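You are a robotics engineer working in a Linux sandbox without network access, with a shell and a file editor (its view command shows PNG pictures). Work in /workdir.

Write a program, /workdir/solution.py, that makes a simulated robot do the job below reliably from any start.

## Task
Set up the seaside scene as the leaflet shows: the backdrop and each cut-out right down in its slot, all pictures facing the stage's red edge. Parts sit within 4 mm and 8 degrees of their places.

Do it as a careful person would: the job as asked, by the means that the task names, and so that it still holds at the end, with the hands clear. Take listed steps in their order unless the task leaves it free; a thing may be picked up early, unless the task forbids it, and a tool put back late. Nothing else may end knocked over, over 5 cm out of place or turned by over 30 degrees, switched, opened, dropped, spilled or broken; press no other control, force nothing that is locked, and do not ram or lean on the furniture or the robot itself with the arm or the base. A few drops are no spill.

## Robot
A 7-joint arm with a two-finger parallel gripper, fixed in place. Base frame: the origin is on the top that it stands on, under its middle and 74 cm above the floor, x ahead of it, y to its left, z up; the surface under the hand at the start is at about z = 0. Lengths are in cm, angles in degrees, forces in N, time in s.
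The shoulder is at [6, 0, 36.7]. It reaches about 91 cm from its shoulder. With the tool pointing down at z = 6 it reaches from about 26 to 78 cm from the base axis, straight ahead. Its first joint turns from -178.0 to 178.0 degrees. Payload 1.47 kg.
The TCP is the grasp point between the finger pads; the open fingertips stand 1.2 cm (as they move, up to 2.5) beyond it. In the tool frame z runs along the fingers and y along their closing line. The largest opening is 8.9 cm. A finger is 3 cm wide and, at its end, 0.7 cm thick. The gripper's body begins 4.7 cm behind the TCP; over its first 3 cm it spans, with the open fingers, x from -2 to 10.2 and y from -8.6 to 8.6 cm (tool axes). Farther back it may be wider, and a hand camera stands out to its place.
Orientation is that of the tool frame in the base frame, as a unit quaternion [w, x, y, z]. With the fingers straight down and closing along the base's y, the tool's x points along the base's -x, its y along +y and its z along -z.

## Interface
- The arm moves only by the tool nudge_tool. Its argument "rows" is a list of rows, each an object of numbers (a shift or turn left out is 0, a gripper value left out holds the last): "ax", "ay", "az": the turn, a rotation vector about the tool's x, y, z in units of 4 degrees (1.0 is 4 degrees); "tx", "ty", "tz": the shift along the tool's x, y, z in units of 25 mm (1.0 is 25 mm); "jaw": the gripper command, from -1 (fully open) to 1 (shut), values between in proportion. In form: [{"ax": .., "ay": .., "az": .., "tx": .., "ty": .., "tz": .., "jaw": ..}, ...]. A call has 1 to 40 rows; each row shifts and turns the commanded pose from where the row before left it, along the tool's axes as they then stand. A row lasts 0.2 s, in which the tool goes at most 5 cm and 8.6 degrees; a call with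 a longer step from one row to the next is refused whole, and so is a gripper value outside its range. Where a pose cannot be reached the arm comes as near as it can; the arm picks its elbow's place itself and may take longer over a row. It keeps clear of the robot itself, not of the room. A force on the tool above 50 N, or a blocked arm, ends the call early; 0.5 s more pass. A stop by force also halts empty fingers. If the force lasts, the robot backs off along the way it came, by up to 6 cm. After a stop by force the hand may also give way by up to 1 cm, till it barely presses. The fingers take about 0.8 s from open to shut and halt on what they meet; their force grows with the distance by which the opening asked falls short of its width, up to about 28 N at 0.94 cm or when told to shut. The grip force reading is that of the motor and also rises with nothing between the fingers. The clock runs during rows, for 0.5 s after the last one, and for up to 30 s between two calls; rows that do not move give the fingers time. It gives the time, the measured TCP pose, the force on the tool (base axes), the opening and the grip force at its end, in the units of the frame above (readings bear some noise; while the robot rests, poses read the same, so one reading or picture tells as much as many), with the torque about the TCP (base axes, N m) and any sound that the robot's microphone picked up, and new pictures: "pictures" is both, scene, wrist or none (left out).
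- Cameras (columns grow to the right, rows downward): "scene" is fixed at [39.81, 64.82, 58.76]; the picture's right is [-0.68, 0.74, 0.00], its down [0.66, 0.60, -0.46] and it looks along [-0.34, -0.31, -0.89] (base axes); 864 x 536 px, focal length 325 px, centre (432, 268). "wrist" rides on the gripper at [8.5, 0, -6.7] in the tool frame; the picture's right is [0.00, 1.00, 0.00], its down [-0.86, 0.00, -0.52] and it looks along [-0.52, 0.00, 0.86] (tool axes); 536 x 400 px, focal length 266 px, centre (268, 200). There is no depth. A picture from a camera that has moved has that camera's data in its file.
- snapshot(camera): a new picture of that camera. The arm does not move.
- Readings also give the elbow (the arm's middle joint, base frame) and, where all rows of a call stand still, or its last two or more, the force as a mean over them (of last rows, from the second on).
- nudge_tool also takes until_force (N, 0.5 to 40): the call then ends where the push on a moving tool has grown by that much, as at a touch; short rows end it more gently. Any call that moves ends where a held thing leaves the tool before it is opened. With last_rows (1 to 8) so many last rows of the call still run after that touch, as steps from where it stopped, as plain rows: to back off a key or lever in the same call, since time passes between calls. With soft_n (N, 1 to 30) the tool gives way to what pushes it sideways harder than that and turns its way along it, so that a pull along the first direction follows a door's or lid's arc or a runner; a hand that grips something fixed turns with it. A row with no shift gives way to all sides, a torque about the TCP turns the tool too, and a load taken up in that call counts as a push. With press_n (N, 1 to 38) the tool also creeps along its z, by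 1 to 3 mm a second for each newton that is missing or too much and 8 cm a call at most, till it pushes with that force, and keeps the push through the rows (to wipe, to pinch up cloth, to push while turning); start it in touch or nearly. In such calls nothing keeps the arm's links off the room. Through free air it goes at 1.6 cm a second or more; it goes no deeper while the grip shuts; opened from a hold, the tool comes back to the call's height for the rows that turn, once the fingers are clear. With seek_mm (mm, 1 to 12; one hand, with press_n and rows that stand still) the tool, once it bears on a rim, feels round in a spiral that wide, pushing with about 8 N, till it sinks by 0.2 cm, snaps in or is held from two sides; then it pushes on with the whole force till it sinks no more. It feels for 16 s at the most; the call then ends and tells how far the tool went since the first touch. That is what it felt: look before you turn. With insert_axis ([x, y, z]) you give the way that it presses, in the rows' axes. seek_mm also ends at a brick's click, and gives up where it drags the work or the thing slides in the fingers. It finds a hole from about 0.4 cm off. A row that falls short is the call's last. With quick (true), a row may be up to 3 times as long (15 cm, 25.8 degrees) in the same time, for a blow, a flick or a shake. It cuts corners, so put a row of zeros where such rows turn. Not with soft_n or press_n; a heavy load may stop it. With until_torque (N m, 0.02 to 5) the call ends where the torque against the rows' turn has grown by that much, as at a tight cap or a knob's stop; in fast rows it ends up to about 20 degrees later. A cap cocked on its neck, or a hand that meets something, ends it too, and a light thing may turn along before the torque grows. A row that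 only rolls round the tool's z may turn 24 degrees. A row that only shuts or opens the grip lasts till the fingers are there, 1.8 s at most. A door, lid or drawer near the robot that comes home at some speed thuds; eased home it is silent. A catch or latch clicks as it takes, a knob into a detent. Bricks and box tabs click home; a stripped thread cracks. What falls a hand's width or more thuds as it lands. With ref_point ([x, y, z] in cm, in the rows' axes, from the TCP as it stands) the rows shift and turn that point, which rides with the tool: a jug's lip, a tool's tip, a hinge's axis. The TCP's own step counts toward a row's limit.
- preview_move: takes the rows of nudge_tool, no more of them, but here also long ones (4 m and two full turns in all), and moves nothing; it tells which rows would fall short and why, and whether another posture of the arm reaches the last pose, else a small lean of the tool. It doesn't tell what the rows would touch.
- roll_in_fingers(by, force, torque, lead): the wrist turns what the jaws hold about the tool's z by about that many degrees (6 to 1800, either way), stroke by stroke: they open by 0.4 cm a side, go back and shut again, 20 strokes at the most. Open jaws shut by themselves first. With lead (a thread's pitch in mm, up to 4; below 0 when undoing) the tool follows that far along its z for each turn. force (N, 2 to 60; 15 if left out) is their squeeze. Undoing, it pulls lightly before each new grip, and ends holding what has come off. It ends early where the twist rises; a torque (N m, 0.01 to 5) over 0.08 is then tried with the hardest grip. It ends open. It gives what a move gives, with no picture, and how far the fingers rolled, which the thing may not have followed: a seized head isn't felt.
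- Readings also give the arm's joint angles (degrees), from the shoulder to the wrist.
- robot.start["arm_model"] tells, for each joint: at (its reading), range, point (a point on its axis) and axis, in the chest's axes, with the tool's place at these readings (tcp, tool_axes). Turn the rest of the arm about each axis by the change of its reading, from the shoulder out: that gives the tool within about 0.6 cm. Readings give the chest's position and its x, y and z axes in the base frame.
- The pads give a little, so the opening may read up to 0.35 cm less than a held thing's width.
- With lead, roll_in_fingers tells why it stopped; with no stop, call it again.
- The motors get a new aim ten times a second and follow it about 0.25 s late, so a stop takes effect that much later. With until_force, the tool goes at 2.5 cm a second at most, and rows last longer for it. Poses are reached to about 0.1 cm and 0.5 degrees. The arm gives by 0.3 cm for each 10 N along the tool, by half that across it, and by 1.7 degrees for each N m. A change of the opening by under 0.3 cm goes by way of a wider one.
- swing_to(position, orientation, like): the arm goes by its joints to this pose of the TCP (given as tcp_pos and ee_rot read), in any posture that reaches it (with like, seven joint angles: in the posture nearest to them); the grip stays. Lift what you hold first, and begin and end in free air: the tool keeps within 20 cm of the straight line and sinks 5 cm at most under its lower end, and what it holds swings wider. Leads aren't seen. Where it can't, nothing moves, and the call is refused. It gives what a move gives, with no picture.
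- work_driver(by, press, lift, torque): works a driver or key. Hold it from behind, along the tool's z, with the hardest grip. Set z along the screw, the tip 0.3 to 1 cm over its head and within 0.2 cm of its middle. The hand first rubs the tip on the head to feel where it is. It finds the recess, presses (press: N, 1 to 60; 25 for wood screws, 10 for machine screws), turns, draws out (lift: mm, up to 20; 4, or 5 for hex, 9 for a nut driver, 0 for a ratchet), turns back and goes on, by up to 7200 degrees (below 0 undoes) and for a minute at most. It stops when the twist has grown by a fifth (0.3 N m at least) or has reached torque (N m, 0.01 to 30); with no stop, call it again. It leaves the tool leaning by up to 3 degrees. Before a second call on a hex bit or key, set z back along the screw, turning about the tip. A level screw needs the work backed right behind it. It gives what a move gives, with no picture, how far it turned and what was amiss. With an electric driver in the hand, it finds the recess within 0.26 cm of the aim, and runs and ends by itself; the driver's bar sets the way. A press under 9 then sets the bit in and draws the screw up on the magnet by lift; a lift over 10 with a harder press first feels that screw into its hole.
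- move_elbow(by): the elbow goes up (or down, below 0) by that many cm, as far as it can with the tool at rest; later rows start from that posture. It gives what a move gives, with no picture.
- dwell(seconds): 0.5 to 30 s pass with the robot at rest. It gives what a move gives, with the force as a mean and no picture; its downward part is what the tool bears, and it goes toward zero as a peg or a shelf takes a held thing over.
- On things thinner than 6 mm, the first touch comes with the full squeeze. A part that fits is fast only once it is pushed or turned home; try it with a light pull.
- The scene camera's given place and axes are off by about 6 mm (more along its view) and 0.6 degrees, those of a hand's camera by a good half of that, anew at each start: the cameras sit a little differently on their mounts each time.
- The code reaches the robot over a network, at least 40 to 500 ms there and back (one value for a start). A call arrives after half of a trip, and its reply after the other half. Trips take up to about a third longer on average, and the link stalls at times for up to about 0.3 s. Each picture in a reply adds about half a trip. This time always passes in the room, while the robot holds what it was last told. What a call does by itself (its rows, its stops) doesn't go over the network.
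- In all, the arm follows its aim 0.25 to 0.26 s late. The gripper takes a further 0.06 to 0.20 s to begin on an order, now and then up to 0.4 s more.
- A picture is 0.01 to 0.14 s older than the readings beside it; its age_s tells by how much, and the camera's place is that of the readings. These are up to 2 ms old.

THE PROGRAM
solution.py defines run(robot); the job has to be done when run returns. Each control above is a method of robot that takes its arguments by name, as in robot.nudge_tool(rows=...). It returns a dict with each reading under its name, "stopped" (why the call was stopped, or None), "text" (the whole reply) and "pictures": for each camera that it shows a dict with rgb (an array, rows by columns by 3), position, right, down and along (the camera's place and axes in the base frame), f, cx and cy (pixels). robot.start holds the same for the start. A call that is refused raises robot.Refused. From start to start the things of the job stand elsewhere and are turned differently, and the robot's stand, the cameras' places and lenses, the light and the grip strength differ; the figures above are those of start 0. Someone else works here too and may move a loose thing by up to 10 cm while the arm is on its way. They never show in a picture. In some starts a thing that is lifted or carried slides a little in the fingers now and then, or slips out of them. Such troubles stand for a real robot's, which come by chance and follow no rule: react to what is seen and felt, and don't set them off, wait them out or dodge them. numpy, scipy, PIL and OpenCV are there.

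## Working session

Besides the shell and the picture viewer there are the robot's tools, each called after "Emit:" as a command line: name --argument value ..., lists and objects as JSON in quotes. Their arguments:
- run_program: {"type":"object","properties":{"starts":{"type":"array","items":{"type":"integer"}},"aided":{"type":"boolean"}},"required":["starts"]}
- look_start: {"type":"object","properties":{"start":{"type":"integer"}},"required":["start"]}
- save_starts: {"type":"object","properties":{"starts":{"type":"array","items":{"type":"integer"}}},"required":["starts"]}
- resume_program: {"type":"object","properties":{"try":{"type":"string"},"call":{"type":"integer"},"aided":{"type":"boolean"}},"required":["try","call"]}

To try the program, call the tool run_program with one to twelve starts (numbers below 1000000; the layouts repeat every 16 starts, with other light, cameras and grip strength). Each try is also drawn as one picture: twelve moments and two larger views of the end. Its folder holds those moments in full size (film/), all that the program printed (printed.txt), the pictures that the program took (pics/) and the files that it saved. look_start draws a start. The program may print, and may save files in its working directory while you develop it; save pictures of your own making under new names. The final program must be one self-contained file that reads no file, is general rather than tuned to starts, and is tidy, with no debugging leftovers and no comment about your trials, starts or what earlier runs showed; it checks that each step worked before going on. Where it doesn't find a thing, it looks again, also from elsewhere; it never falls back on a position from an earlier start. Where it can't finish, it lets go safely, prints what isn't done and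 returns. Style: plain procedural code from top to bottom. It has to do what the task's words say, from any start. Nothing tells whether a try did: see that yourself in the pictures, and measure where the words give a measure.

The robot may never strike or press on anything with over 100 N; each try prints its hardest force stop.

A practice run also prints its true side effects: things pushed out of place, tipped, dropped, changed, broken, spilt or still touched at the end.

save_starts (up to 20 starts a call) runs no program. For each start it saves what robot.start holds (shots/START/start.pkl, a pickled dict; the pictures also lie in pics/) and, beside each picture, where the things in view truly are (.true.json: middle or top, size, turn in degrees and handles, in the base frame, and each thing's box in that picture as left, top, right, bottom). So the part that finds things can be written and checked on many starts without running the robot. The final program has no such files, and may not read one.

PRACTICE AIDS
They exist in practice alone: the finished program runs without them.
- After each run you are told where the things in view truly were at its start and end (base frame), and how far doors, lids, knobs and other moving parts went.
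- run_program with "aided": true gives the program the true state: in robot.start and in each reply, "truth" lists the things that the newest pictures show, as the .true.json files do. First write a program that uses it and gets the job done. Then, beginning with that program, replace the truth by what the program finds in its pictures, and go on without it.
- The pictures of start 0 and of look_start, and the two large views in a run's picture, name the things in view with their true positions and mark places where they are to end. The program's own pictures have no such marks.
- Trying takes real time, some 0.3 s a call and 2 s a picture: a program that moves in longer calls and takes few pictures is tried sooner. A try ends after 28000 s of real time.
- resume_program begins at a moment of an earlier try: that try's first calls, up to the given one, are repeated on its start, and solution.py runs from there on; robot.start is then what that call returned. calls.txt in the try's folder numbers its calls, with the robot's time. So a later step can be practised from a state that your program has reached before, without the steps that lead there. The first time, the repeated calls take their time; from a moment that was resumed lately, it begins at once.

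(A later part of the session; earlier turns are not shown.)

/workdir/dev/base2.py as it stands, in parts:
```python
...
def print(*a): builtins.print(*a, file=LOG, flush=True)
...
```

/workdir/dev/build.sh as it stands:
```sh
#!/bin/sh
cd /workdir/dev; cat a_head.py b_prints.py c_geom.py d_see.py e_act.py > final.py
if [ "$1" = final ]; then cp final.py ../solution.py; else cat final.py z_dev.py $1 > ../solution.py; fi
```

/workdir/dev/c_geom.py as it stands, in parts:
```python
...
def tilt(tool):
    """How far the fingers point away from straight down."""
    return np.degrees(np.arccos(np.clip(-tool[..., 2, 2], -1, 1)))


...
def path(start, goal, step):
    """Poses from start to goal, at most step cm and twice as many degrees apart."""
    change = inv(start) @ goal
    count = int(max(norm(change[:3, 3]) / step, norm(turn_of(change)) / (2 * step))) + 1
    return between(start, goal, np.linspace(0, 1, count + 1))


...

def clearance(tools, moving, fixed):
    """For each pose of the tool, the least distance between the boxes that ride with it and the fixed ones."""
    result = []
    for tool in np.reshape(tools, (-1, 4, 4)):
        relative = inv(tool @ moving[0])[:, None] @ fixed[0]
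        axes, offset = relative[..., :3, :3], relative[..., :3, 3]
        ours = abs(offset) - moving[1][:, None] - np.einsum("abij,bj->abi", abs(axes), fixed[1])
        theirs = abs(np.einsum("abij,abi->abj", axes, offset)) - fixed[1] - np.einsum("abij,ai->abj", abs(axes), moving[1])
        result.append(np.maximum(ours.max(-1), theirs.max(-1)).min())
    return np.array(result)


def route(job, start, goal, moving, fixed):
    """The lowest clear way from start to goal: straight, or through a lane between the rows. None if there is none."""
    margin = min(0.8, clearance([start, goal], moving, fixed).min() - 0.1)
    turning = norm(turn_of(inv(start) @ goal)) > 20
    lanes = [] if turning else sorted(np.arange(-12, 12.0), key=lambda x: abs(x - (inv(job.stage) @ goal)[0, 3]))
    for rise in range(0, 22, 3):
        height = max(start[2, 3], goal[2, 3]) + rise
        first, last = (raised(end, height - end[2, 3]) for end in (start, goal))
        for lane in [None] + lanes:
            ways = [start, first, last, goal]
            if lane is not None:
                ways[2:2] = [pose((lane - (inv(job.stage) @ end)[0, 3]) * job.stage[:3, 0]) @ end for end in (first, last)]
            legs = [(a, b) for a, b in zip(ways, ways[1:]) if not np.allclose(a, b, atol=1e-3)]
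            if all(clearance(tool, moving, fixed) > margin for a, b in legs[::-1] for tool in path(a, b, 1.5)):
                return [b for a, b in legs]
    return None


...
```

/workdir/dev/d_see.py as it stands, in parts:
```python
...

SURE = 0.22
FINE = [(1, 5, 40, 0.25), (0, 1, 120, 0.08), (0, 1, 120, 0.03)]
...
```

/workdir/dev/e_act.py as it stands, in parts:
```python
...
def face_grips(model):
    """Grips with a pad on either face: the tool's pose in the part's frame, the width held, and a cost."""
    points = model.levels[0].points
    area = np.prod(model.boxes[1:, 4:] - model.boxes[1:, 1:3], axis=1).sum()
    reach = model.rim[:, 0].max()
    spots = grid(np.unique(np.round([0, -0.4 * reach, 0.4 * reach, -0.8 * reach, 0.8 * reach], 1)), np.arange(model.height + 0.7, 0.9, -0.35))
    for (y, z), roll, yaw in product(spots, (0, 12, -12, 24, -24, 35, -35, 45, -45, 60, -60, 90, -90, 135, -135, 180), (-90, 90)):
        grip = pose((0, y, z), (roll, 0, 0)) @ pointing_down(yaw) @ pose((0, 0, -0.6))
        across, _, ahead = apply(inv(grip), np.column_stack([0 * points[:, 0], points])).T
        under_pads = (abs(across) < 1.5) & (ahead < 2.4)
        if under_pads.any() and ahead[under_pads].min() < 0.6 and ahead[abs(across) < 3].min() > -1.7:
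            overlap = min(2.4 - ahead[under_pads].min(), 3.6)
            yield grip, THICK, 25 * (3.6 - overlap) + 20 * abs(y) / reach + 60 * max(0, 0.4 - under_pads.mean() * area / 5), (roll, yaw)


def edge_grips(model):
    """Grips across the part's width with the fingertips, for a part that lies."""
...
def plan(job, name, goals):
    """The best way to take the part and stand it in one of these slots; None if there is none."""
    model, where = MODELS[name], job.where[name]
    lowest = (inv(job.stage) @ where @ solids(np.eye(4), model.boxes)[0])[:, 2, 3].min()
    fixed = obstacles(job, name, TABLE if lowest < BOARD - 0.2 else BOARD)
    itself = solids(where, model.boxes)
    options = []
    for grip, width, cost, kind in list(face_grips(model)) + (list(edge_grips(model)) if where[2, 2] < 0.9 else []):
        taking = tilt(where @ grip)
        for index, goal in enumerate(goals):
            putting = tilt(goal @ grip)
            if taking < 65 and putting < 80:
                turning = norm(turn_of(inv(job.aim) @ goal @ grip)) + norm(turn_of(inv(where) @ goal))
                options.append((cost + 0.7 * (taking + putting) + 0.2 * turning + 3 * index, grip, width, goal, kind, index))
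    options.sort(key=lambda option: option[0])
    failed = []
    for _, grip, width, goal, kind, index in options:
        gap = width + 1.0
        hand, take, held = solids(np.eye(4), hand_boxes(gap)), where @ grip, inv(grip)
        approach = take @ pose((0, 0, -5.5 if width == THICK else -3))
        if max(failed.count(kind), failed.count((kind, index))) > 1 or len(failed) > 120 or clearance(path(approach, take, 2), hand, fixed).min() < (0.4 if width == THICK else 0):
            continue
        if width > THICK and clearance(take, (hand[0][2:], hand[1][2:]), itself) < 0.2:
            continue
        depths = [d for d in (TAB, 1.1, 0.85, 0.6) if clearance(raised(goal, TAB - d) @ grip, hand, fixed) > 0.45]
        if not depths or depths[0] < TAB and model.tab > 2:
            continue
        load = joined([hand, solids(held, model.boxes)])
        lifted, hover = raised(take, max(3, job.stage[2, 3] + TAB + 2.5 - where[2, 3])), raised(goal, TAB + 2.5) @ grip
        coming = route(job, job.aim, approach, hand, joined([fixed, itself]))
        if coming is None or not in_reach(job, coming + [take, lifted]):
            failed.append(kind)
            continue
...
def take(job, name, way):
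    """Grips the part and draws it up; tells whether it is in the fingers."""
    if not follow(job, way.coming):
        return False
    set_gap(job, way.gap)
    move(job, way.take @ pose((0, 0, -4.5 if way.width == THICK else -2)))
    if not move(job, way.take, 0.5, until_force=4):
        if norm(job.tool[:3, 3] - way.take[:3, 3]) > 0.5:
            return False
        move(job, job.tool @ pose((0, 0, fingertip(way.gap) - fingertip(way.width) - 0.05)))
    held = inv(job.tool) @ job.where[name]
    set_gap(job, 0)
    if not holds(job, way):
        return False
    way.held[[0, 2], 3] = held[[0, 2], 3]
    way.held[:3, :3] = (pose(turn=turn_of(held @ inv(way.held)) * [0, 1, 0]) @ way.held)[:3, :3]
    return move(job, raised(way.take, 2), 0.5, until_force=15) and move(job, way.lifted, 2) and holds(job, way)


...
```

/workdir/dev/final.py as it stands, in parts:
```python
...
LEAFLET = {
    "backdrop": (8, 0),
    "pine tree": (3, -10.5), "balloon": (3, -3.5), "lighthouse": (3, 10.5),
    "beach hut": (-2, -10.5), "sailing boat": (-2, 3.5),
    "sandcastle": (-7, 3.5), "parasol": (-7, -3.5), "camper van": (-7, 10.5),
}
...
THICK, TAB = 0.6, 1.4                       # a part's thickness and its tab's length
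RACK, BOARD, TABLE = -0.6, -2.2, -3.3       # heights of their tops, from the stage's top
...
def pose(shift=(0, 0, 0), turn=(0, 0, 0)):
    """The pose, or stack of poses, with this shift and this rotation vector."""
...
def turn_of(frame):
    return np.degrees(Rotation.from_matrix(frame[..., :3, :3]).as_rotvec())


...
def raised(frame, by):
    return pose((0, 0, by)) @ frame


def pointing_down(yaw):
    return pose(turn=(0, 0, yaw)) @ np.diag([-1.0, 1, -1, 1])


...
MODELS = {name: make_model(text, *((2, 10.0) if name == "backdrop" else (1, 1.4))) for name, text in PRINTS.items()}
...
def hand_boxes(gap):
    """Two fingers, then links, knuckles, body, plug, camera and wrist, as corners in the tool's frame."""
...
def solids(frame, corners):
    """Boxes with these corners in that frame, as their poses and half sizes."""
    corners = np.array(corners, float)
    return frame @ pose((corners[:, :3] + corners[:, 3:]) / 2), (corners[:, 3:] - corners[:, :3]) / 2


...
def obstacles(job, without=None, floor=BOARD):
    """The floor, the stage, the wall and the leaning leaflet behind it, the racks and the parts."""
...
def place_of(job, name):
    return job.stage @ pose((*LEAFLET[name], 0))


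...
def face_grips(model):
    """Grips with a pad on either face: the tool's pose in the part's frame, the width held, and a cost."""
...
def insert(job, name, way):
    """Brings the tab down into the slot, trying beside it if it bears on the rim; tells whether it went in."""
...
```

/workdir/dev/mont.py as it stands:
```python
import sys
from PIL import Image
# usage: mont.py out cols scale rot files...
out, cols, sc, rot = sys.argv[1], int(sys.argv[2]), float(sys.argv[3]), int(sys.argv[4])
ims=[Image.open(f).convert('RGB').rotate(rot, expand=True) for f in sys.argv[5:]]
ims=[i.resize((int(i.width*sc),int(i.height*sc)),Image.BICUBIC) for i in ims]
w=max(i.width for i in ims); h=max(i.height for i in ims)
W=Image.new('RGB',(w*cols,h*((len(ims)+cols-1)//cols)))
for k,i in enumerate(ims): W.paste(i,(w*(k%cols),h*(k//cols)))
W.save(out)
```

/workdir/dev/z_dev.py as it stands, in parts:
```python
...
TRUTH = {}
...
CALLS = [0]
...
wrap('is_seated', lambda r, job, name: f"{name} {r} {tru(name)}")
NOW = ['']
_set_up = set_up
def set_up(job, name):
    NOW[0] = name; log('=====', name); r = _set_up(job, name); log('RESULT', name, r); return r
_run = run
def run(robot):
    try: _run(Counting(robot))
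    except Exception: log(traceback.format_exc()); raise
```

```bash
cd /workdir; ls runs/016_start1/pics | grep png | tr '\n' ' '; sed -n '1,12p;460,468p' runs/016_start1/calls.txt; ls runs/016_start1
```

```text
000_scene.png 000_wrist.png 005_wrist.png 009_wrist.png 013_wrist.png 017_wrist.png 020_wrist.png 024_wrist.png 028_wrist.png 031_wrist.png 035_wrist.png 039_wrist.png 056_wrist.png 069_wrist.png 073_wrist.png 077_wrist.png 080_wrist.png 1008_wrist.png 1019_wrist.png 1024_wrist.png 1028_wrist.png 1032_wrist.png 1036_wrist.png 1040_wrist.png 1044_wrist.png 1048_wrist.png 1052_wrist.png 1056_wrist.png 1061_wrist.png 1065_wrist.png 1069_wrist.png 1073_wrist.png 1077_wrist.png 1090_wrist.png 1093_wrist.png 1096_wrist.png 1099_wrist.png 1115_wrist.png 1127_wrist.png 1130_wrist.png 119_wrist.png 122_wrist.png 126_wrist.png 138_wrist.png 149_wrist.png 156_wrist.png 159_wrist.png 224_wrist.png 227_wrist.png 285_wrist.png 288_wrist.png 307_wrist.png 319_wrist.png 322_wrist.png 325_wrist.png 328_wrist.png 342_wrist.png 354_wrist.png 357_wrist.png 360_wrist.png 370_wrist.png 387_wrist.png 398_wrist.png 402_wrist.png 407_wrist.png 418_wrist.png 421_wrist.png 425_wrist.png 432_wrist.png 445_wrist.png 456_wrist.png 467_wrist.png 470_wrist.png 474_wrist.png 477_wrist.png 498_wrist.png 511_wrist.png 514_wrist.png 517_wrist.png 520_wrist.png 523_wrist.png 526_wrist.png 529_wrist.png 533_wrist.png 536_wrist.png 539_wrist.png 542_wrist.png 545_wrist.png 549_wrist.png 552_wrist.png 557_wrist.png 560_wrist.png 566_wrist.png 569_wrist.png 573_wrist.png 576_wrist.png 579_wrist.png 582_wrist.png 585_wrist.png 588_wrist.png 591_wrist.png 595_wrist.png 598_wrist.png 602_wrist.png 605_wrist.png 608_wrist.png 619_wrist.png 631_wrist.png 642_wrist.png 652_wrist.png 672_wrist.png 676_wrist.png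 679_wrist.png 698_wrist.png 718_wrist.png 805_wrist.png 808_wrist.png 827_wrist.png 839_wrist.png 842_wrist.png 845_wrist.png 848_wrist.png 862_wrist.png 876_wrist.png 879_wrist.png 882_wrist.png 885_wrist.png 888_wrist.png 891_wrist.png 894_wrist.png 898_wrist.png 901_wrist.png 904_wrist.png 910_wrist.png 913_wrist.png 916_wrist.png 922_wrist.png 926_wrist.png 929_wrist.png 932_wrist.png 935_wrist.png 938_wrist.png 941_wrist.png 944_wrist.png 947_wrist.png 950_wrist.png 962_wrist.png 973_wrist.png 992_wrist.png 995_wrist.png 1 0.9 s nudge_tool
2 2.8 s nudge_tool
3 3.2 s preview_move
4 4.3 s nudge_tool
5 6.0 s nudge_tool
6 7.9 s preview_move
7 9.8 s nudge_tool
8 11.7 s nudge_tool
9 13.1 s preview_move
10 14.2 s nudge_tool
11 16.0 s nudge_tool
12 16.6 s preview_move
460 719.2 s preview_move
461 720.3 s nudge_tool
462 723.0 s nudge_tool
463 723.6 s preview_move
464 724.8 s nudge_tool
465 726.9 s nudge_tool
466 727.8 s preview_move
467 729.5 s nudge_tool
468 730.8 s nudge_tool
calls.txt
film
film.png
log.txt
pics
printed.txt
solution.py
```

```bash
cd /workdir; python3 dev/mont.py /tmp/m.png 2 1.2 0 runs/016_start1/pics/511_wrist.png runs/016_start1/pics/514_wrist.png runs/016_start1/pics/839_wrist.png runs/016_start1/pics/842_wrist.png
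```

```text
(no output)
```

View /tmp/m.png

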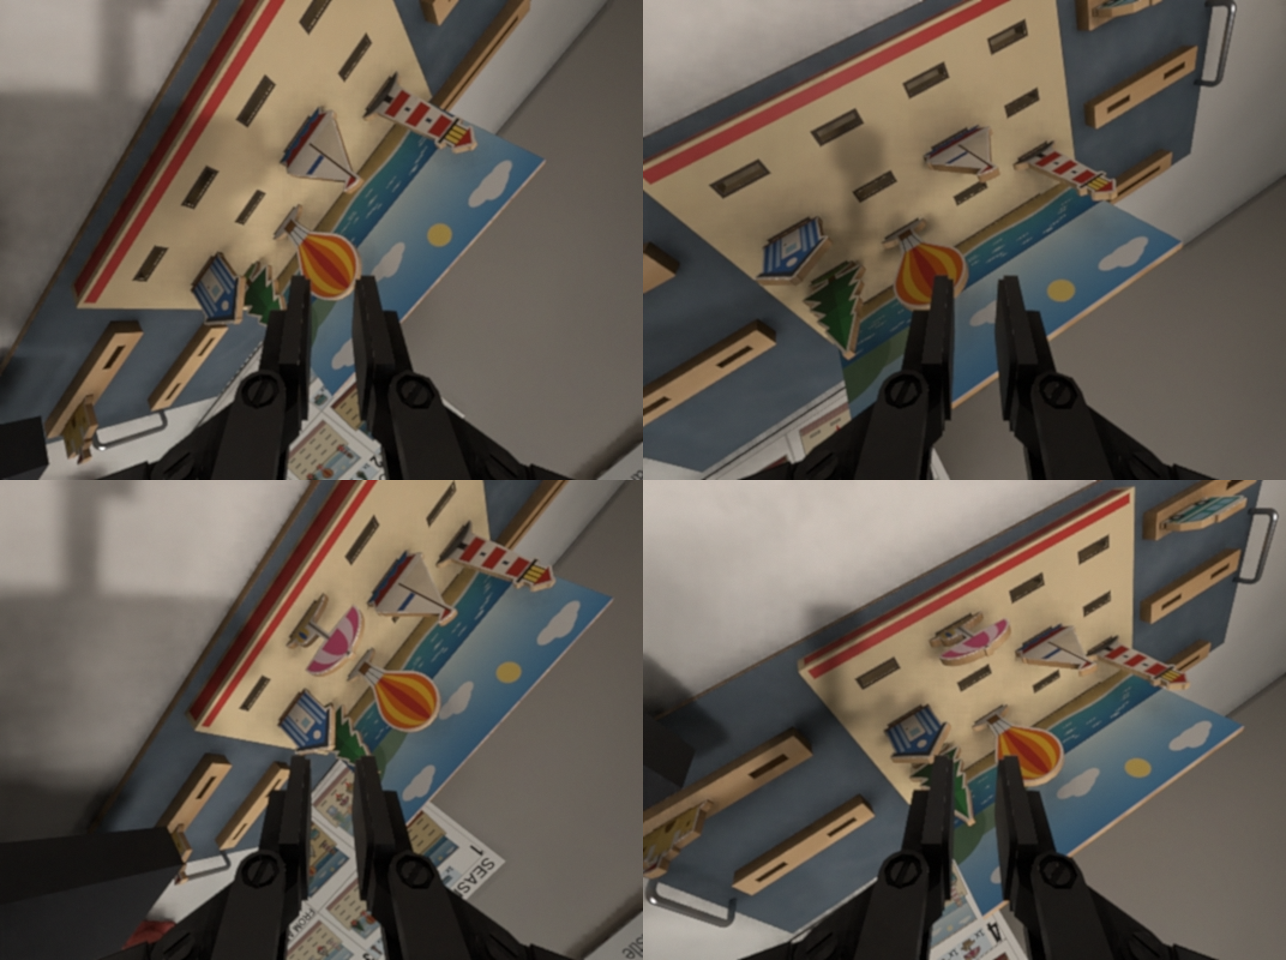

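```bash
cd /workdir; cat dev/slips.py; ls runs | tr '\n' ' '; grep -l -i -e 'left the tool' runs/*/log.txt runs/*/printed.txt 2>/dev/null; grep -i -e 'left the tool' runs/*/log.txt runs/*/printed.txt | cut -c1-260 | head -20
```

```text
import sys,glob,re
for d in sorted(glob.glob(f'runs/{sys.argv[1]}_*')):
    print('##',d); name=''; last=None
    for l in open(d+'/log.txt'):
        if l.startswith('====='): name=l[6:-1]; last=None
        if 'SLID' in l:
            m=re.search(r'\| d \[(.*?)\] yaw (\S+) tilt (\d+)',l); v=[float(x) for x in m.group(1).split()]+[float(m.group(3))]
            if last is None or max(abs(a-b) for a,b in zip(v[:3],last[:3]))>0.25 or abs(v[3]-last[3])>1: print('  ',name,l.split()[0],v, 'gap',l.split('gap')[1].split()[0])
            last=v
        if re.search('FELL|BAD|no reach',l) or ('MOVED' in l and name not in l): print('  ',name,l[:200].strip())
002_start1 003_start0 004_start3 005_start3 006_start0 007_start0 008_start1 008_start2 008_start4 008_start5 008_start6 008_start7 008_start8 008_start9 009_start3 010_start10 010_start11 010_start12 010_start13 010_start14 010_start15 010_start16 010_start17 010_start18 010_start20 010_start21 010_start22 011_start0 012_start0 012_start13 013_start1 013_start10 013_start11 013_start12 013_start2 013_start3 013_start4 013_start5 013_start6 013_start7 013_start8 013_start9 014_start12 014_start8 014_start9 015_start0 015_start3 016_start1 016_start2 016_start3 016_start5 runs/010_start21/log.txt
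runs/012_start0/log.txt
runs/016_start3/log.txt
runs/008_start6/printed.txt
runs/010_start21/log.txt:carry  t 17.8 [36.94, 38.08, 20.07] err [-0.06  0.08  0.07] F [0.7, -0.3, 0.1] gap 0.0 22.7 stopped in row 5: the held thing left the tool; the commande [] | d [ 0.   10.95 -8.32] yaw -92.0 tilt 48 z [1.0, 11.1] SLID
runs/010_start21/log.txt:stopped in row 5: the held thing left the tool; the commanded pose is now the measured one
runs/012_start0/log.txt:  stop stopped in row 2: the held thing left the tool; the commanded pose is now the measured one [ -0.13  -0.64 -13.84]
runs/016_start3/log.txt:[47 t60 3s] move STOP [32.34 28.17 18.43] want [32.02 27.96 18.36] F [0.3, -0.2, -0.2] gap 0.02 stopped in row 8: the held thing left the tool; the commanded pose is 
runs/008_start6/printed.txt:lift   t 181.7 [18.55, 64.63, 9.77] err [ 0.05  0.13 -8.73] F [-0.4, 0.7, 0.1] gap 0.01 22.8 stopped in row 1: the held thing left the tool; the commande [] | d [-0.03 -0.22 -3.22] yaw -90.0 tilt 0 z [1.3, 6.9] SLID
```

```bash
cd /workdir; python3 dev/slips.py 010 2>&1 | cut -c1-170 | head -70; grep -B6 -A3 'left the tool' runs/010_start21/log.txt | cut -c1-230 | head -20; sed -n '/===== backdrop/,/is_seated/p' runs/016_start3/log.txt | cut -c1-250 | grep -v -e look -e best_pose; grep -B3 'left the tool' runs/008_start6/printed.txt | cut -c1-200
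```

```text
## runs/010_start10
## runs/010_start11
   sandcastle cut-out pull [-0.01, -0.03, -0.84, 1.0] gap 0.58
## runs/010_start12
   pine tree cut-out over [0.06, 0.07, -0.46, 0.0] gap 0.6
   balloon cut-out carry [-0.02, -0.04, -0.61, 0.0] gap 0.58
   balloon cut-out BAD
   camper van cut-out carry [0.05, 0.01, -0.58, 1.0] gap 0.61
   camper van cut-out over [-0.01, -0.1, -1.23, 1.0] gap 0.61
## runs/010_start13
## runs/010_start14
## runs/010_start15
   balloon cut-out MOVED seaside backdrop [32.0, 43.0, 9.1] -90.0 -> [32.3, 43.0, 9.1] -90.0 2 t 61.3
   balloon cut-out BAD
   lighthouse cut-out BAD
   parasol cut-out BAD
   sandcastle cut-out MOVED parasol cut-out [12.9, 39.5, 3.8] -90.0 -> [11.8, 39.2, 2.2] -94.0 124 t 138.0
   sandcastle cut-out BAD
   camper van cut-out BAD
## runs/010_start16
## runs/010_start17
   seaside backdrop carry [-0.12, -0.06, -0.53, 0.0] gap 0.6
   beach hut cut-out BAD
   parasol cut-out pull [0.04, -0.02, -0.12, 2.0] gap 0.62
## runs/010_start18
   beach hut cut-out lift [-0.02, 0.17, -0.94, 3.0] gap 0.59
   parasol cut-out carry [0.04, 0.07, -0.32, 2.0] gap 0.59
## runs/010_start20
## runs/010_start21
   seaside backdrop MOVED balloon cut-out [32.5, 59.5, 6.7] -90.0 -> [31.9, 59.5, 6.7] -90.0 8 t 17.8
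   seaside backdrop carry [0.0, 10.95, -8.32, 48.0] gap 0.0
   seaside backdrop FELL {'name': 'seaside backdrop', 'centre': [36.9, 48.9, 6.1], 'size': [27.0, 0.6, 14.4], 'yaw': -92.0, 'tilt': 48, 'foot_top_z': [1.0, 11.1]}
## runs/010_start22
   seaside backdrop in [0.03, -0.11, -0.02, 2.0] gap 0.61
   pine tree cut-out MOVED seaside backdrop [32.2, 42.9, 9.9] -90.0 -> [31.6, 42.9, 9.9] -90.0 5 t 43.9
   pine tree cut-out BAD
   balloon cut-out MOVED seaside backdrop [31.7, 42.9, 9.9] -90.0 -> [32.1, 42.9, 9.9] -90.0 4 t 64.5
   beach hut cut-out BAD
above  t 8.2 [43.96, 56.06, 20.17] err [-0.04  0.06  0.17] F [0.2, -0.7, -1.3] gap 1.59 0.1  [] 
near   t 9.1 [43.96, 56.07, 18.09] err [-0.04  0.07  0.09] F [0.4, 0.3, -0.1] gap 1.59 0.0  [] 
down   t 11.3 [44.04, 56.13, 14.13] err [0.04 0.13 0.13] F [-0.7, 0.2, 0.9] gap 1.59 0.1  [] 
pull   t 14.9 [44.04, 56.0, 17.06] err [0.04 0.   0.06] F [-0.1, 0.1, -2.0] gap 0.57 27.0  [] | d [ 0.    0.03 -0.01] yaw -90.0 tilt 0 z [4.2, 18.7]
lift   t 15.7 [43.91, 55.9, 19.72] err [-0.09 -0.1  -0.28] F [0.1, -1.0, -2.7] gap 0.57 27.3  [] | d [-0.07 -0.07  0.03] yaw -90.0 tilt 1 z [6.8, 21.4]
   MOVED balloon cut-out [32.5, 59.5, 6.7] -90.0 -> [31.9, 59.5, 6.7] -90.0 8 t 17.8
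carry  t 17.8 [36.94, 38.08, 20.07] err [-0.06  0.08  0.07] F [0.7, -0.3, 0.1] gap 0.0 22.7 stopped in row 5: the held thing left the tool; the commande [] | d [ 0.   10.95 -8.32] yaw -92.0 tilt 48 z [1.0, 11.1] SLID
LOST clock: 17.8
tcp_pos: [36.94, 38.08, 20.07]
ee_rot: [-0.001, 0.707, 0.707, 0.0]
--
grasp_force: 22.7
joint angles: [51.8, 13.7, -1.0, 122.1, 0.5, 44.2, -39.6]
elbow: [13.49, 9.32, 63.82]
joints allow a turn about the tool's z of: [220.0, -140.0]
chest position: [-0.01, 0.0, 36.69]
chest axes: [[1.0, 0.0, 0.0], [0.0, 1.0, 0.0], [0.0, 0.0, 1.0]]
stopped in row 5: the held thing left the tool; the commanded pose is now the measured one
       t 19.1 [36.94, 38.08, 20.08] err [-0.08  0.03  0.08] F [-0.2, 0.1, -0.9] gap 1.61 0.1  [] 
FELL {'name': 'seaside backdrop', 'centre': [36.9, 48.9, 6.1], 'size': [27.0, 0.6, 14.4], 'yaw': -92.0, 'tilt': 48, 'foot_top_z': [1.0, 11.1]}
===== backdrop
[35 t40 10s] locate backdrop True [39.11 45.96  8.51] | true [39.0, 46.0, 8.5] yaw -90.0 tilt 0 foot 1.3
[38 t42 4s] plan backdrop 1 goals grip [-0.   -0.   11.15] w 0.6 tilt 0 depth 1.4 goal [32.02 27.96  3.31] r[-0.  0.  0.] carry [[32.0, 28.0, 18.4]]
[46 t58 15s] take backdrop True gap 0.58
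[47 t60 3s] move STOP [32.34 28.17 18.43] want [32.02 27.96 18.36] F [0.3, -0.2, -0.2] gap 0.02 stopped in row 8: the held thing left the tool; the commanded pose is 
[59 t75 0s] fit_stage True [24.06 27.94  3.31] r[-0.  0.  0.]  | true [24.0, 28.0, 2.2] yaw -
[59 t75 9s] is_seated backdrop False | true [31.9, 38.0, 6.0] yaw -92.0 tilt 49 foot 1.0
near   t 174.8 [18.67, 64.37, 10.72] err [ 0.17 -0.13  0.22] F [-0.5, 0.4, 0.4] gap 1.59 0.1  [] 
down   t 177.3 [18.55, 64.36, 6.53] err [ 0.05 -0.14  0.03] F [0.7, -0.6, -0.2] gap 1.59 0.1  [] 
pull   t 180.6 [18.6, 64.54, 9.56] err [0.1  0.04 0.06] F [0.1, 0.3, 0.2] gap 0.01 15.3  [] | d [-0.08 -0.13 -3.01] yaw -90.0 tilt 1 z [1.3, 6.9] SLID
lift   t 181.7 [18.55, 64.63, 9.77] err [ 0.05  0.13 -8.73] F [-0.4, 0.7, 0.1] gap 0.01 22.8 stopped in row 1: the held thing left the tool; the commande [] | d [-0.03 -0.22 -3.22] yaw -90.0 tilt 0 z 
```

```bash
cd /workdir/dev; python3 - <<'E'
s=open('c_geom.py').read()
old=s[s.index('def clearance'):s.index('    turning = norm')]
new='''def distances(tool, moving, fixed):
    """For each fixed box, its least distance from the boxes that ride with the tool; below 0 where they meet."""
    relative = inv(tool @ moving[0])[:, None] @ fixed[0]
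    axes, offset = relative[..., :3, :3], relative[..., :3, 3]
    ours = abs(offset) - moving[1][:, None] - np.einsum("abij,bj->abi", abs(axes), fixed[1])
    theirs = abs(np.einsum("abij,abi->abj", axes, offset)) - fixed[1] - np.einsum("abij,ai->abj", abs(axes), moving[1])
    return np.maximum(ours.max(-1), theirs.max(-1)).min(0)


def clearance(tools, moving, fixed):
    return min(distances(tool, moving, fixed).min() for tool in np.reshape(tools, (-1, 4, 4)))


def route(job, start, goal, moving, fixed):
    """The lowest clear way from start to goal: straight, or through a lane between the rows. None if there is none."""
    margin = np.minimum(0.8, np.minimum(distances(start, moving, fixed), distances(goal, moving, fixed)) - 0.1)
'''
s=s.replace(old,new)
s=s.replace("if all(clearance(tool, moving, fixed) > margin for a, b","if all((distances(tool, moving, fixed) > margin).all() for a, b")
open('c_geom.py','w').write(s)
s=open('e_act.py').read()
s=s.replace("clearance(path(approach, take, 2), hand, fixed).min()","clearance(path(approach, take, 2), hand, fixed)")
open('e_act.py','w').write(s)
s=open('z_dev.py').read()
s=s.replace("NOW = ['']\n","""NOW = ['']
import pickle, os
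os.makedirs('views', exist_ok=True)
_newest_view = newest_view
def state(job): return {k: v for k, v in vars(job).items() if k not in ('robot', 'reply', 'random')}
def newest_view(job):
    v = _newest_view(job); v.id = CALLS[0]
    pickle.dump(dict(png=cv2.imencode('.png', job.reply['pictures']['wrist']['rgb'][..., ::-1])[1], camera=v.camera, lens=v.lens, truth=dict(TRUTH), seen=[t['name'] for t in job.reply.get('truth', [])], job=state(job), now=NOW[0]), open(f'view_{v.id:04d}.pkl', 'wb'))
    return v
MOVES = open('moves.txt', 'w')
_move = move
def move(job, goal, *a, **k):
    before = job.aim; r = _move(job, goal, *a, **k)
    builtins.print(CALLS[0], job.reply['clock'], int(r), *before.ravel(), *goal.ravel(), *job.tool.ravel(), file=MOVES, flush=True)
    return r
_plan = plan
def plan(job, name, goals):
    pickle.dump(dict(job=state(job), name=name, goals=goals), open(f'plan_{CALLS[0]:04d}.pkl', 'wb'))
    return _plan(job, name, goals)
""").replace("os.makedirs('views', exist_ok=True)\n","")
open('z_dev.py','w').write(s)
E
./build.sh; sed -n '/===== pine/,/plan pine/p' ../runs/016_start1/log.txt | cut -c1-200;  sed -n '/===== sandcastle/,/plan sandc/p' ../runs/016_start3/log.txt | grep -A100 locate | cut -c1-160 | sort | uniq -c | sort -rn | head
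```

```text
===== pine tree
[62 t98 6s] look [27.6  71.99  7.19] b0 e40 d24 tcp [19.92 69.31 21.21]
[65 t102 4s] look [27.6  71.99  7.19] b30 e58 d24 tcp [26.37 68.02 22.88]
[65 t102 0s] best_pose pine tree [27.56 71.91  2.74] r[0.  0.  0.1] 0.334
[65 t102 0s] best_pose pine tree [27.76 71.78  2.53] r[-1.4 -1.1 -1.2] 0.364
[65 t102 11s] locate pine tree True [27.56 71.91  6.49] | true [27.5, 72.0, 6.4] yaw -90.0 tilt 0 foot 1.3
      preview would fall short: row 1, 2, 3, 4 (row 1: joint 7 at its end (1 is at the shoulder); short by 1.2 cm and 22.0 degrees; no clear pos
      preview would fall short: row 1, 2, 3, 4 (row 1: the arm is stretched; short by 1.5 cm and 32.0 degrees; no clear posture reaches the last
      preview would fall short: row 1, 2, 3, 4 (row 1: joint 7 at its end (1 is at the shoulder); short by 0.7 cm and 16.0 degrees; no clear pos
      preview would fall short: row 1, 2, 3, 4 (row 1: the arm is stretched; short by 0.9 cm and 24.0 degrees; no clear posture reaches the last
[70 t104 8s] plan pine tree 1 goals NONE
      2       preview would fall short: row 1, 2, 3, 4 (row 1: the arm would meet the robot's body; short by 8.6 cm and 77.0 degrees; another posture of
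      1 [458 t464 25s] plan sandcastle 1 goals NONE
      1 [435 t462 31s] locate sandcastle True [19.6  -1.15  4.26] | true [19.5, -1.0, 4.2] yaw -90.0 tilt 0 foot 1.3
      1       preview would fall short: row 3, 4 (row 3: the arm would meet the robot's body; short by 4.2 cm and 0.0 degrees; no clear posture reaches 
      1       preview would fall short: row 3, 4 (row 3: the arm would meet the robot's body; short by 3.4 cm and 0.0 degrees; no clear posture reaches 
      1       preview would fall short: row 3, 4 (row 3: the arm would meet the robot's body; short by 3.3 cm and 0.0 degrees; no clear posture reaches 
      1       preview would fall short: row 3, 4 (row 3: the arm would meet the robot's body; short by 3.2 cm and 0.0 degrees; no clear posture reaches 
      1       preview would fall short: row 3, 4 (row 3: the arm would meet the robot's body; short by 3.1 cm and 0.0 degrees; no clear posture reaches 
      1       preview would fall short: row 3, 4 (row 3: the arm would meet the robot's body; short by 2.5 cm and 0.0 degrees; no clear posture reaches 
      1       preview would fall short: row 3, 4 (row 3: the arm would meet the robot's body; short by 1.5 cm and 0.0 degrees; no clear posture reaches 
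```

```bash
cd /workdir/dev; cat > off.py <<'E'
import sys, pickle, glob, time
sys.path.insert(0,'/workdir/dev')
import final as F
from final import *
np.set_printoptions(precision=2, suppress=True, linewidth=200)
RACKS={'backdrop':(15,18),'lighthouse':(5.5,-29),'sailing boat':(5.5,-21.5),'sandcastle':(-4.5,-29),'beach hut':(-4.5,-21.5),'balloon':(3.5,21.5),'pine tree':(3.5,29),'camper van':(-5.5,21.5),'parasol':(-5.5,29)}
def fake(upto, stage=(24,43,3.3)):
    job=SimpleNamespace(random=np.random.default_rng(0), mount=np.eye(4), tint=np.ones(3,np.float32), calibrated=True, stage=pose(stage), where={}, racks={}, seated=set())
    job.aim=job.tool=pose((stage[0]-3,stage[1],24))@pointing_down(-60)
    done=True
    for n in LEAFLET:
        job.racks[n]=job.stage@pose((*RACKS[n],RACK))
        if n==upto: done=False
        job.where[n]=place_of(job,n) if done else job.racks[n]
        if done: job.seated.add(n)
    return job
def fmt(m): return f"{m[:3, 3]} r{np.round(turn_of(m), 1)}"
def load(f):
    d=pickle.load(open(f,'rb')); job=SimpleNamespace(**d['job'], random=np.random.default_rng(0))
    if 'png' in d:
        d['view']=SimpleNamespace(rgb=np.float32(cv2.imdecode(d['png'],1)[...,::-1]), camera=d['camera'], lens=d['lens'], blurred={})
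    return job, d
E
cat > /tmp/p.py <<'E'
from off import *
for name,rolls in (('pine tree',(0,12,24)),('sandcastle',(24,35,45,60))):
    job=fake(name,(24,28,3.3)); fixed=obstacles(job,name); goal=place_of(job,name); hand=solids(np.eye(4),hand_boxes(1.6))
    for roll in rolls:
        print(name,roll)
        rows=[]
        for grip,w,cost,kind in face_grips(MODELS[name]):
            if kind==(roll,-90):
                c=[clearance(raised(goal,TAB-d)@grip,hand,fixed) for d in (1.4,.85,.6)]
                take=job.where[name]@grip
                rows.append((max(c),grip[1:3,3].round(2),round(cost),np.round(c,2),round(clearance(take,hand,fixed),2)))
        for r in sorted(rows,key=lambda r:-r[0])[:4]: print('   ',*r[1:])
E
PYTHONPATH=. python3 /tmp/p.py; sed -n 30,76p aided3.py | grep -n -i -e roll -e grip | head; grep -h -e 'sandcastle' -A3 ../runs/009_start3/printed.txt | cut -c1-200 | head -20
```

```text
4:def grip(robot, gap, **kw):
19:        for roll in (0, 10, -10, 20, -20, -30, -40):
20:            R = down(-90, roll)
23:            print(roll, tx)
30:        grip(robot, -1)
44:        grip(robot, 1.4)Traceback (most recent call last):
  File "/tmp/p.py", line 1, in <module>
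    from off import *
  File "/workdir/dev/off.py", line 3, in <module>
    import final as F
  File "/workdir/dev/final.py", line 10, in <module>
    import cv2
ModuleNotFoundError: No module named 'cv2'
```

```bash
cd /workdir/dev; cat > /workdir/dev/py <<'E'
#!/bin/sh
PYTHONPATH=$PYTHONPATH:/workdir/dev exec python3 "$@"
E
chmod +x py; ./py /tmp/p.py; grep -n -i castle -A14 ../runs/009_start3/printed.txt | cut -c1-130 | head -30
```

```text
pine tree 0
    [-1.1   9.15] 53 [-0.3   0.25  0.5 ] 2.15
    [0.   9.15] 45 [-0.3   0.25  0.5 ] 3.25
    [1.1  9.15] 53 [-0.3   0.25  0.5 ] 4.35
    [-1.1  8.8] 44 [-0.65 -0.1   0.15] 2.15
pine tree 12
    [-0.12  9.14] 44 [-0.56 -0.01  0.24] 3.02
    [0.98 9.14] 47 [-0.56 -0.01  0.24] 3.66
    [-0.12  8.79] 36 [-0.91 -0.36 -0.11] 2.95
    [-1.22  8.79] 50 [-0.91 -0.36 -0.11] 1.87
pine tree 24
    [0.86 9.45] 56 [-0.63 -0.08  0.17] 3.07
    [-0.24  9.1 ] 44 [-0.98 -0.43 -0.18] 2.53
    [0.86 9.1 ] 43 [-0.98 -0.43 -0.18] 2.72
    [-0.24  8.75] 36 [-1.21 -0.78 -0.53] 2.37
sandcastle 24
    [-1.34  4.35] 51 [1.1 1.1 1.1] 1.45
    [-1.34  4.  ] 43 [0.97 1.1  1.1 ] 1.1
    [-1.34  3.65] 35 [0.75 1.   1.1 ] 0.75
    [-0.24  4.7 ] 40 [1.01 1.1  1.1 ] 1.8
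sandcastle 35
    [-1.44  3.94] 46 [1.03 1.1  1.1 ] 1.03
    [-1.44  3.59] 39 [0.68 1.1  1.1 ] 0.68
    [-1.44  3.24] 32 [0.33 0.88 1.1 ] 0.33
    [-0.34  4.99] 44 [1.1 1.1 1.1] 2.08
sandcastle 45
    [-1.52  3.87] 49 [1.05 1.1  1.1 ] 1.05
    [-1.52  3.52] 43 [0.7 1.1 1.1] 0.7
    [-1.52  3.17] 37 [0.35 0.9  1.1 ] 0.35
    [-0.42  4.92] 41 [1.1 1.1 1.1] 2.1
sandcastle 60
    [-1.62  4.1 ] 49 [0.65 1.13 1.25] 1.55
    [-0.52  5.5 ] 52 [1.1 1.1 1.1] 2.95
    [-0.52  5.15] 43 [1.1 1.1 1.1] 2.6
    [-0.52  4.8 ] 35 [1.1 1.1 1.1] 2.25
```

```bash
cd /workdir; cut -c1-150 runs/009_start3/printed.txt | head -24; sed -n 1,12p runs/009_start3/solution.py >/dev/null; grep -n -B3 -A12 'for roll' runs/009_start3/solution.py | cut -c1-200 | head -40;  sed -n '/===== sandcastle/,/plan sandc/p' runs/016_start3/log.txt | grep -A100 locate | cut -c24-130
```

```text
go [28. 10. 24.] -> [28.06, 9.97, 23.99] rot err [-0.    0.16  0.  ] F [-0.1, 0.0, -0.2] gap 1.24 None [28.8, -42.7, -5.0, 167.3, -3.9, 55.2, -62.6] t
55-        print('yaw', yaw, rolls, file=f)
56-        for lean in (0, 3, 8):
57-            for z in (7.2, 8.5):
58:                print(lean, z, ''.join(test([19.5, -1, z], Rot.from_euler('y', lean, degrees=True).as_matrix() @ down(yaw, roll)) for roll in rolls), file=f, flush=True)
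andcastle True [19.6  -1.15  4.26] | true [19.5, -1.0, 4.2] yaw -90.0 tilt 0 foot 1.3
l short: row 1, 2, 3, 4 (row 1: the arm would meet the robot's body; short by 3.8 cm and 35.0 degrees; no c
l short: row 1, 2, 3, 4 (row 1: the arm would meet the robot's body; short by 7.0 cm and 74.0 degrees; no c
l short: row 1, 2, 3, 4 (row 1: the arm would meet the robot's body; short by 5.2 cm and 52.0 degrees; anot
l short: row 1, 2, 3, 4 (row 1: the arm would meet the robot's body; short by 7.6 cm and 82.0 degrees; anot
l short: row 1, 2, 3, 4 (row 1: the arm would meet the robot's body; short by 1.1 cm and 11.0 degrees; no c
l short: row 1, 2, 3, 4 (row 1: the arm would meet the robot's body; short by 5.8 cm and 71.0 degrees; no c
l short: row 3, 4 (row 3: the arm would meet the robot's body; short by 4.2 cm and 0.0 degrees; no clear po
l short: row 1, 2, 3, 4 (row 1: the arm would meet the robot's body; short by 6.5 cm and 61.0 degrees; anot
l short: row 1, 2, 3, 4 (row 1: the arm would meet the robot's body; short by 4.1 cm and 57.0 degrees; no c
l short: row 1, 2, 3, 4 (row 1: the arm would meet the robot's body; short by 8.8 cm and 88.0 degrees; anot
l short: row 3, 4 (row 3: the arm would meet the robot's body; short by 3.4 cm and 0.0 degrees; no clear po
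l short: row 1, 2, 3, 4 (row 1: the arm would meet the robot's body; short by 7.8 cm and 71.0 degrees; anot
l short: row 1, 2, 3, 4 (row 1: the arm would meet the robot's body; short by 10.1 cm and 96.0 degrees; ano
l short: row 3, 4 (row 3: the arm would meet the robot's body; short by 3.2 cm and 0.0 degrees; no clear po
l short: row 1, 2, 3, 4 (row 1: the arm would meet the robot's body; short by 8.6 cm and 77.0 degrees; anot
l short: row 3, 4 (row 3: the arm would meet the robot's body; short by 3.3 cm and 0.0 degrees; no clear po
l short: row 3, 4 (row 3: the arm would meet the robot's body; short by 3.1 cm and 0.0 degrees; no clear po
l short: row 3, 4 (row 3: the arm would meet the robot's body; short by 1.5 cm and 0.0 degrees; no clear po
l short: row 3, 4 (row 3: the arm would meet the robot's body; short by 2.5 cm and 0.0 degrees; no clear po
l short: row 1, 3 (row 1: the arm would meet the robot's body; short by 10.9 cm and 90.0 degrees; another p
l short: row 1, 2, 3, 4 (row 1: the arm would meet the robot's body; short by 9.9 cm and 90.0 degrees; anot
l short: row 1, 2, 3, 4 (row 1: the arm would meet the robot's body; short by 8.6 cm and 77.0 degrees; anot
dcastle 1 goals NONE
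```

```bash
cd /workdir; ls runs/009_start3; cat runs/009_start3/*.txt | grep -v -e '^[0-9]* [0-9.]* s' | cut -c1-120 | head -30; sed -n 44,58p runs/009_start3/solution.py | cut -c1-220; grep -A8 'def down' dev/common.py | head -5
```

```text
calls.txt
film
film.png
log.txt
pics
printed.txt
solution.py
yaw -90 (-75, -60, -50, -40, -30, -15, 0, 15, 30, 40, 50, 60, 75)
0 7.2 -b 2.1  -b 1.6  -b 0.7  -b 1.0  -b 0.9  -j 4.3  -j 5.4  -j 2.9  OK      -b 0.5  -b 1.0  -b 1.7  -b 0.4  
0 8.5 -b 1.4  -b 0.5  -b 0.7  -b 0.8  -b 1.7  -j 4.3  -j 5.1  -j 3.3  -b 1.9  OK      OK      -b 0.4  -b 1.3  
3 7.2 -b 1.7  -b 1.2  -b 0.5  -b 0.7  -b 0.7  -b 3.2  -b 4.2  -j 0.7  OK      OK      -b 0.6  -b 1.4  -b 2.0  
3 8.5 -b 1.1  Ab 2.2  -b 0.4  -b 0.5  -b 0.5  -b 3.3  -j 3.3  -b 1.5  OK      OK      OK      OK      -b 1.1  
8 7.2 -b 1.8  OK      OK      OK      -b 1.8  -b 2.1  -b 1.3  OK      OK      OK      OK      OK      -b 1.7  
8 8.5 -b 0.5  OK      Ab 1.5  -b 1.7  -b 1.7  -b 1.6  -j 1.1  OK      OK      OK      OK      OK      -b 0.5  
[-1.4, -43.5, 1.4, 167.8, 1.3, 55.5, 88.9]
yaw 90 (-75, -60, -50, -40, -30, -15, 0, 15, 30, 40, 50, 60, 75)
0 7.2 -b 2.1  -b 1.7  -b 1.0  -b 0.5  Ab 0.9  -j 3.1  -j 5.3  -j 4.3  -b 0.9  -b 1.0  -b 0.7  -b 0.3  -b 2.1  
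0 8.5 -b 1.3  -b 0.4  OK      OK      -b 1.6  -j 3.3  -j 5.1  -j 3.8  -b 1.0  -b 0.8  -j 0.8  -b 0.4  -b 1.3  
3 7.2 -b 1.6  -b 1.2  -b 0.6  OK      OK      -j 0.8  -b 4.1  -b 3.2  -b 0.7  -b 0.7  -b 0.4  -b 1.2  -b 1.7  
3 8.5 -b 1.1  OK      OK      OK      OK      -b 1.5  -j 3.3  -b 3.1  -b 0.5  -b 0.5  -b 0.4  Ab 2.0  -b 1.0  
8 7.2 -b 1.7  OK      OK      OK      OK      OK      -b 1.5  -b 2.2  Ab 1.0  OK      OK      OK      -b 1.7  
8 8.5 -b 0.4  OK      OK      OK      OK      OK      -j 1.1  -b 1.6  -b 1.7  -b 1.8  OK      OK      -b 0.4  
go [28. 10. 24.] -> [28.06, 9.97, 23.99] rot err [-0.    0.16  0.  ] F [-0.1, 0.0, -0.2] gap 1.24 None [28.8, -42.7, -5.
        if t.startswith('every'): return 'OK      '
        import re
        m = re.search(r'short by ([\d.]+)', t)
        return ('A' if 'another posture' in t else '-') + ('b' if 'body' in t else 'j' if 'joint' in t else 's') + f'{float(m.group(1)):4.1f}  '
    rolls = (-75, -60, -50, -40, -30, -15, 0, 15, 30, 40, 50, 60, 75)
    for yaw in (-90, 90):
        if yaw == 90:
            R = down(90); q = Rot.from_matrix(R).as_quat()
            r = note(robot.swing_to(position=[30., 0., 24.], orientation=[float(q[3]), float(q[0]), float(q[1]), float(q[2])], like=[0, -30, 0, 160, 0, 50, 90]))
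            S['cp'], S['cR'] = np.array([30., 0, 24]), R
            print(r['joint angles'], file=f)
        print('yaw', yaw, rolls, file=f)
        for lean in (0, 3, 8):
            for z in (7.2, 8.5):
                print(lean, z, ''.join(test([19.5, -1, z], Rot.from_euler('y', lean, degrees=True).as_matrix() @ down(yaw, roll)) for roll in rolls), file=f, flush=True)
def down(yaw, pitch=0, roll=0):
    R0 = np.diag([-1., 1., -1.])
    return Rot.from_euler('z', yaw, degrees=True).as_matrix() @ R0 @ Rot.from_euler('y', pitch, degrees=True).as_matrix() @ Rot.from_euler('x', roll, degrees=True).as_matrix()
def rows_to(p0, R0, p1, R1, step=4.0, turn=7.5, jaw=None):
    rv = Rot.from_matrix(R0.T @ R1).as_rotvec()
```

```bash
cd /workdir/dev; python3 - <<'E'
s=open('e_act.py').read()
s=s.replace("np.arange(model.height + 0.7, 0.9, -0.35))","np.arange(model.height + 1.0, 0.9, -0.25))")
s=s.replace("ahead[under_pads].min() < 0.6 and","ahead[under_pads].min() < 0.8 and")
old=s[s.index("    options = []"):s.index("        if max(failed")]
new='''    leans = [0, 4, -4] if where[2, 2] > 0.999 else [0]
    options = []
    for (grip, width, cost, kind), lean in product(list(face_grips(model)) + (list(edge_grips(model)) if where[2, 2] < 0.9 else []), leans):
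        start = where @ pose((0, 0, -TAB / 2), (0, lean, 0)) @ pose((0, 0, TAB / 2)) if lean else where
        taking = tilt(start @ grip)
        for index, goal in enumerate(goals if taking < 65 else []):
            putting = tilt(goal @ grip)
            if putting < 80:
                turning = norm(turn_of(inv(job.aim) @ goal @ grip)) + norm(turn_of(inv(where) @ goal))
                options.append((cost + 0.7 * (taking + putting) + 0.2 * turning + 3 * index + 10 * abs(lean), start, grip, width, goal, (*kind, lean), index))
    options.sort(key=lambda option: option[0])
    failed = []
    for _, start, grip, width, goal, kind, index in options:
        gap = width + 1.0
        hand, take, held = solids(np.eye(4), hand_boxes(gap)), start @ grip, inv(grip)
        approach = take @ pose((0, 0, -5.5 if width == THICK else -3))
'''
s=s.replace(old,new)
s=s.replace("hand, fixed) > 0.45]","hand, fixed) > 0.25]")
s=s.replace("held = inv(job.tool) @ job.where[name]","held = inv(job.tool) @ way.take @ way.held")
open('e_act.py','w').write(s)
s=open('d_see.py').read()
s=s.replace("SURE = 0.22","SURE = 0.15")
open('d_see.py','w').write(s)
E
./build.sh
```

```text
(no output)
```

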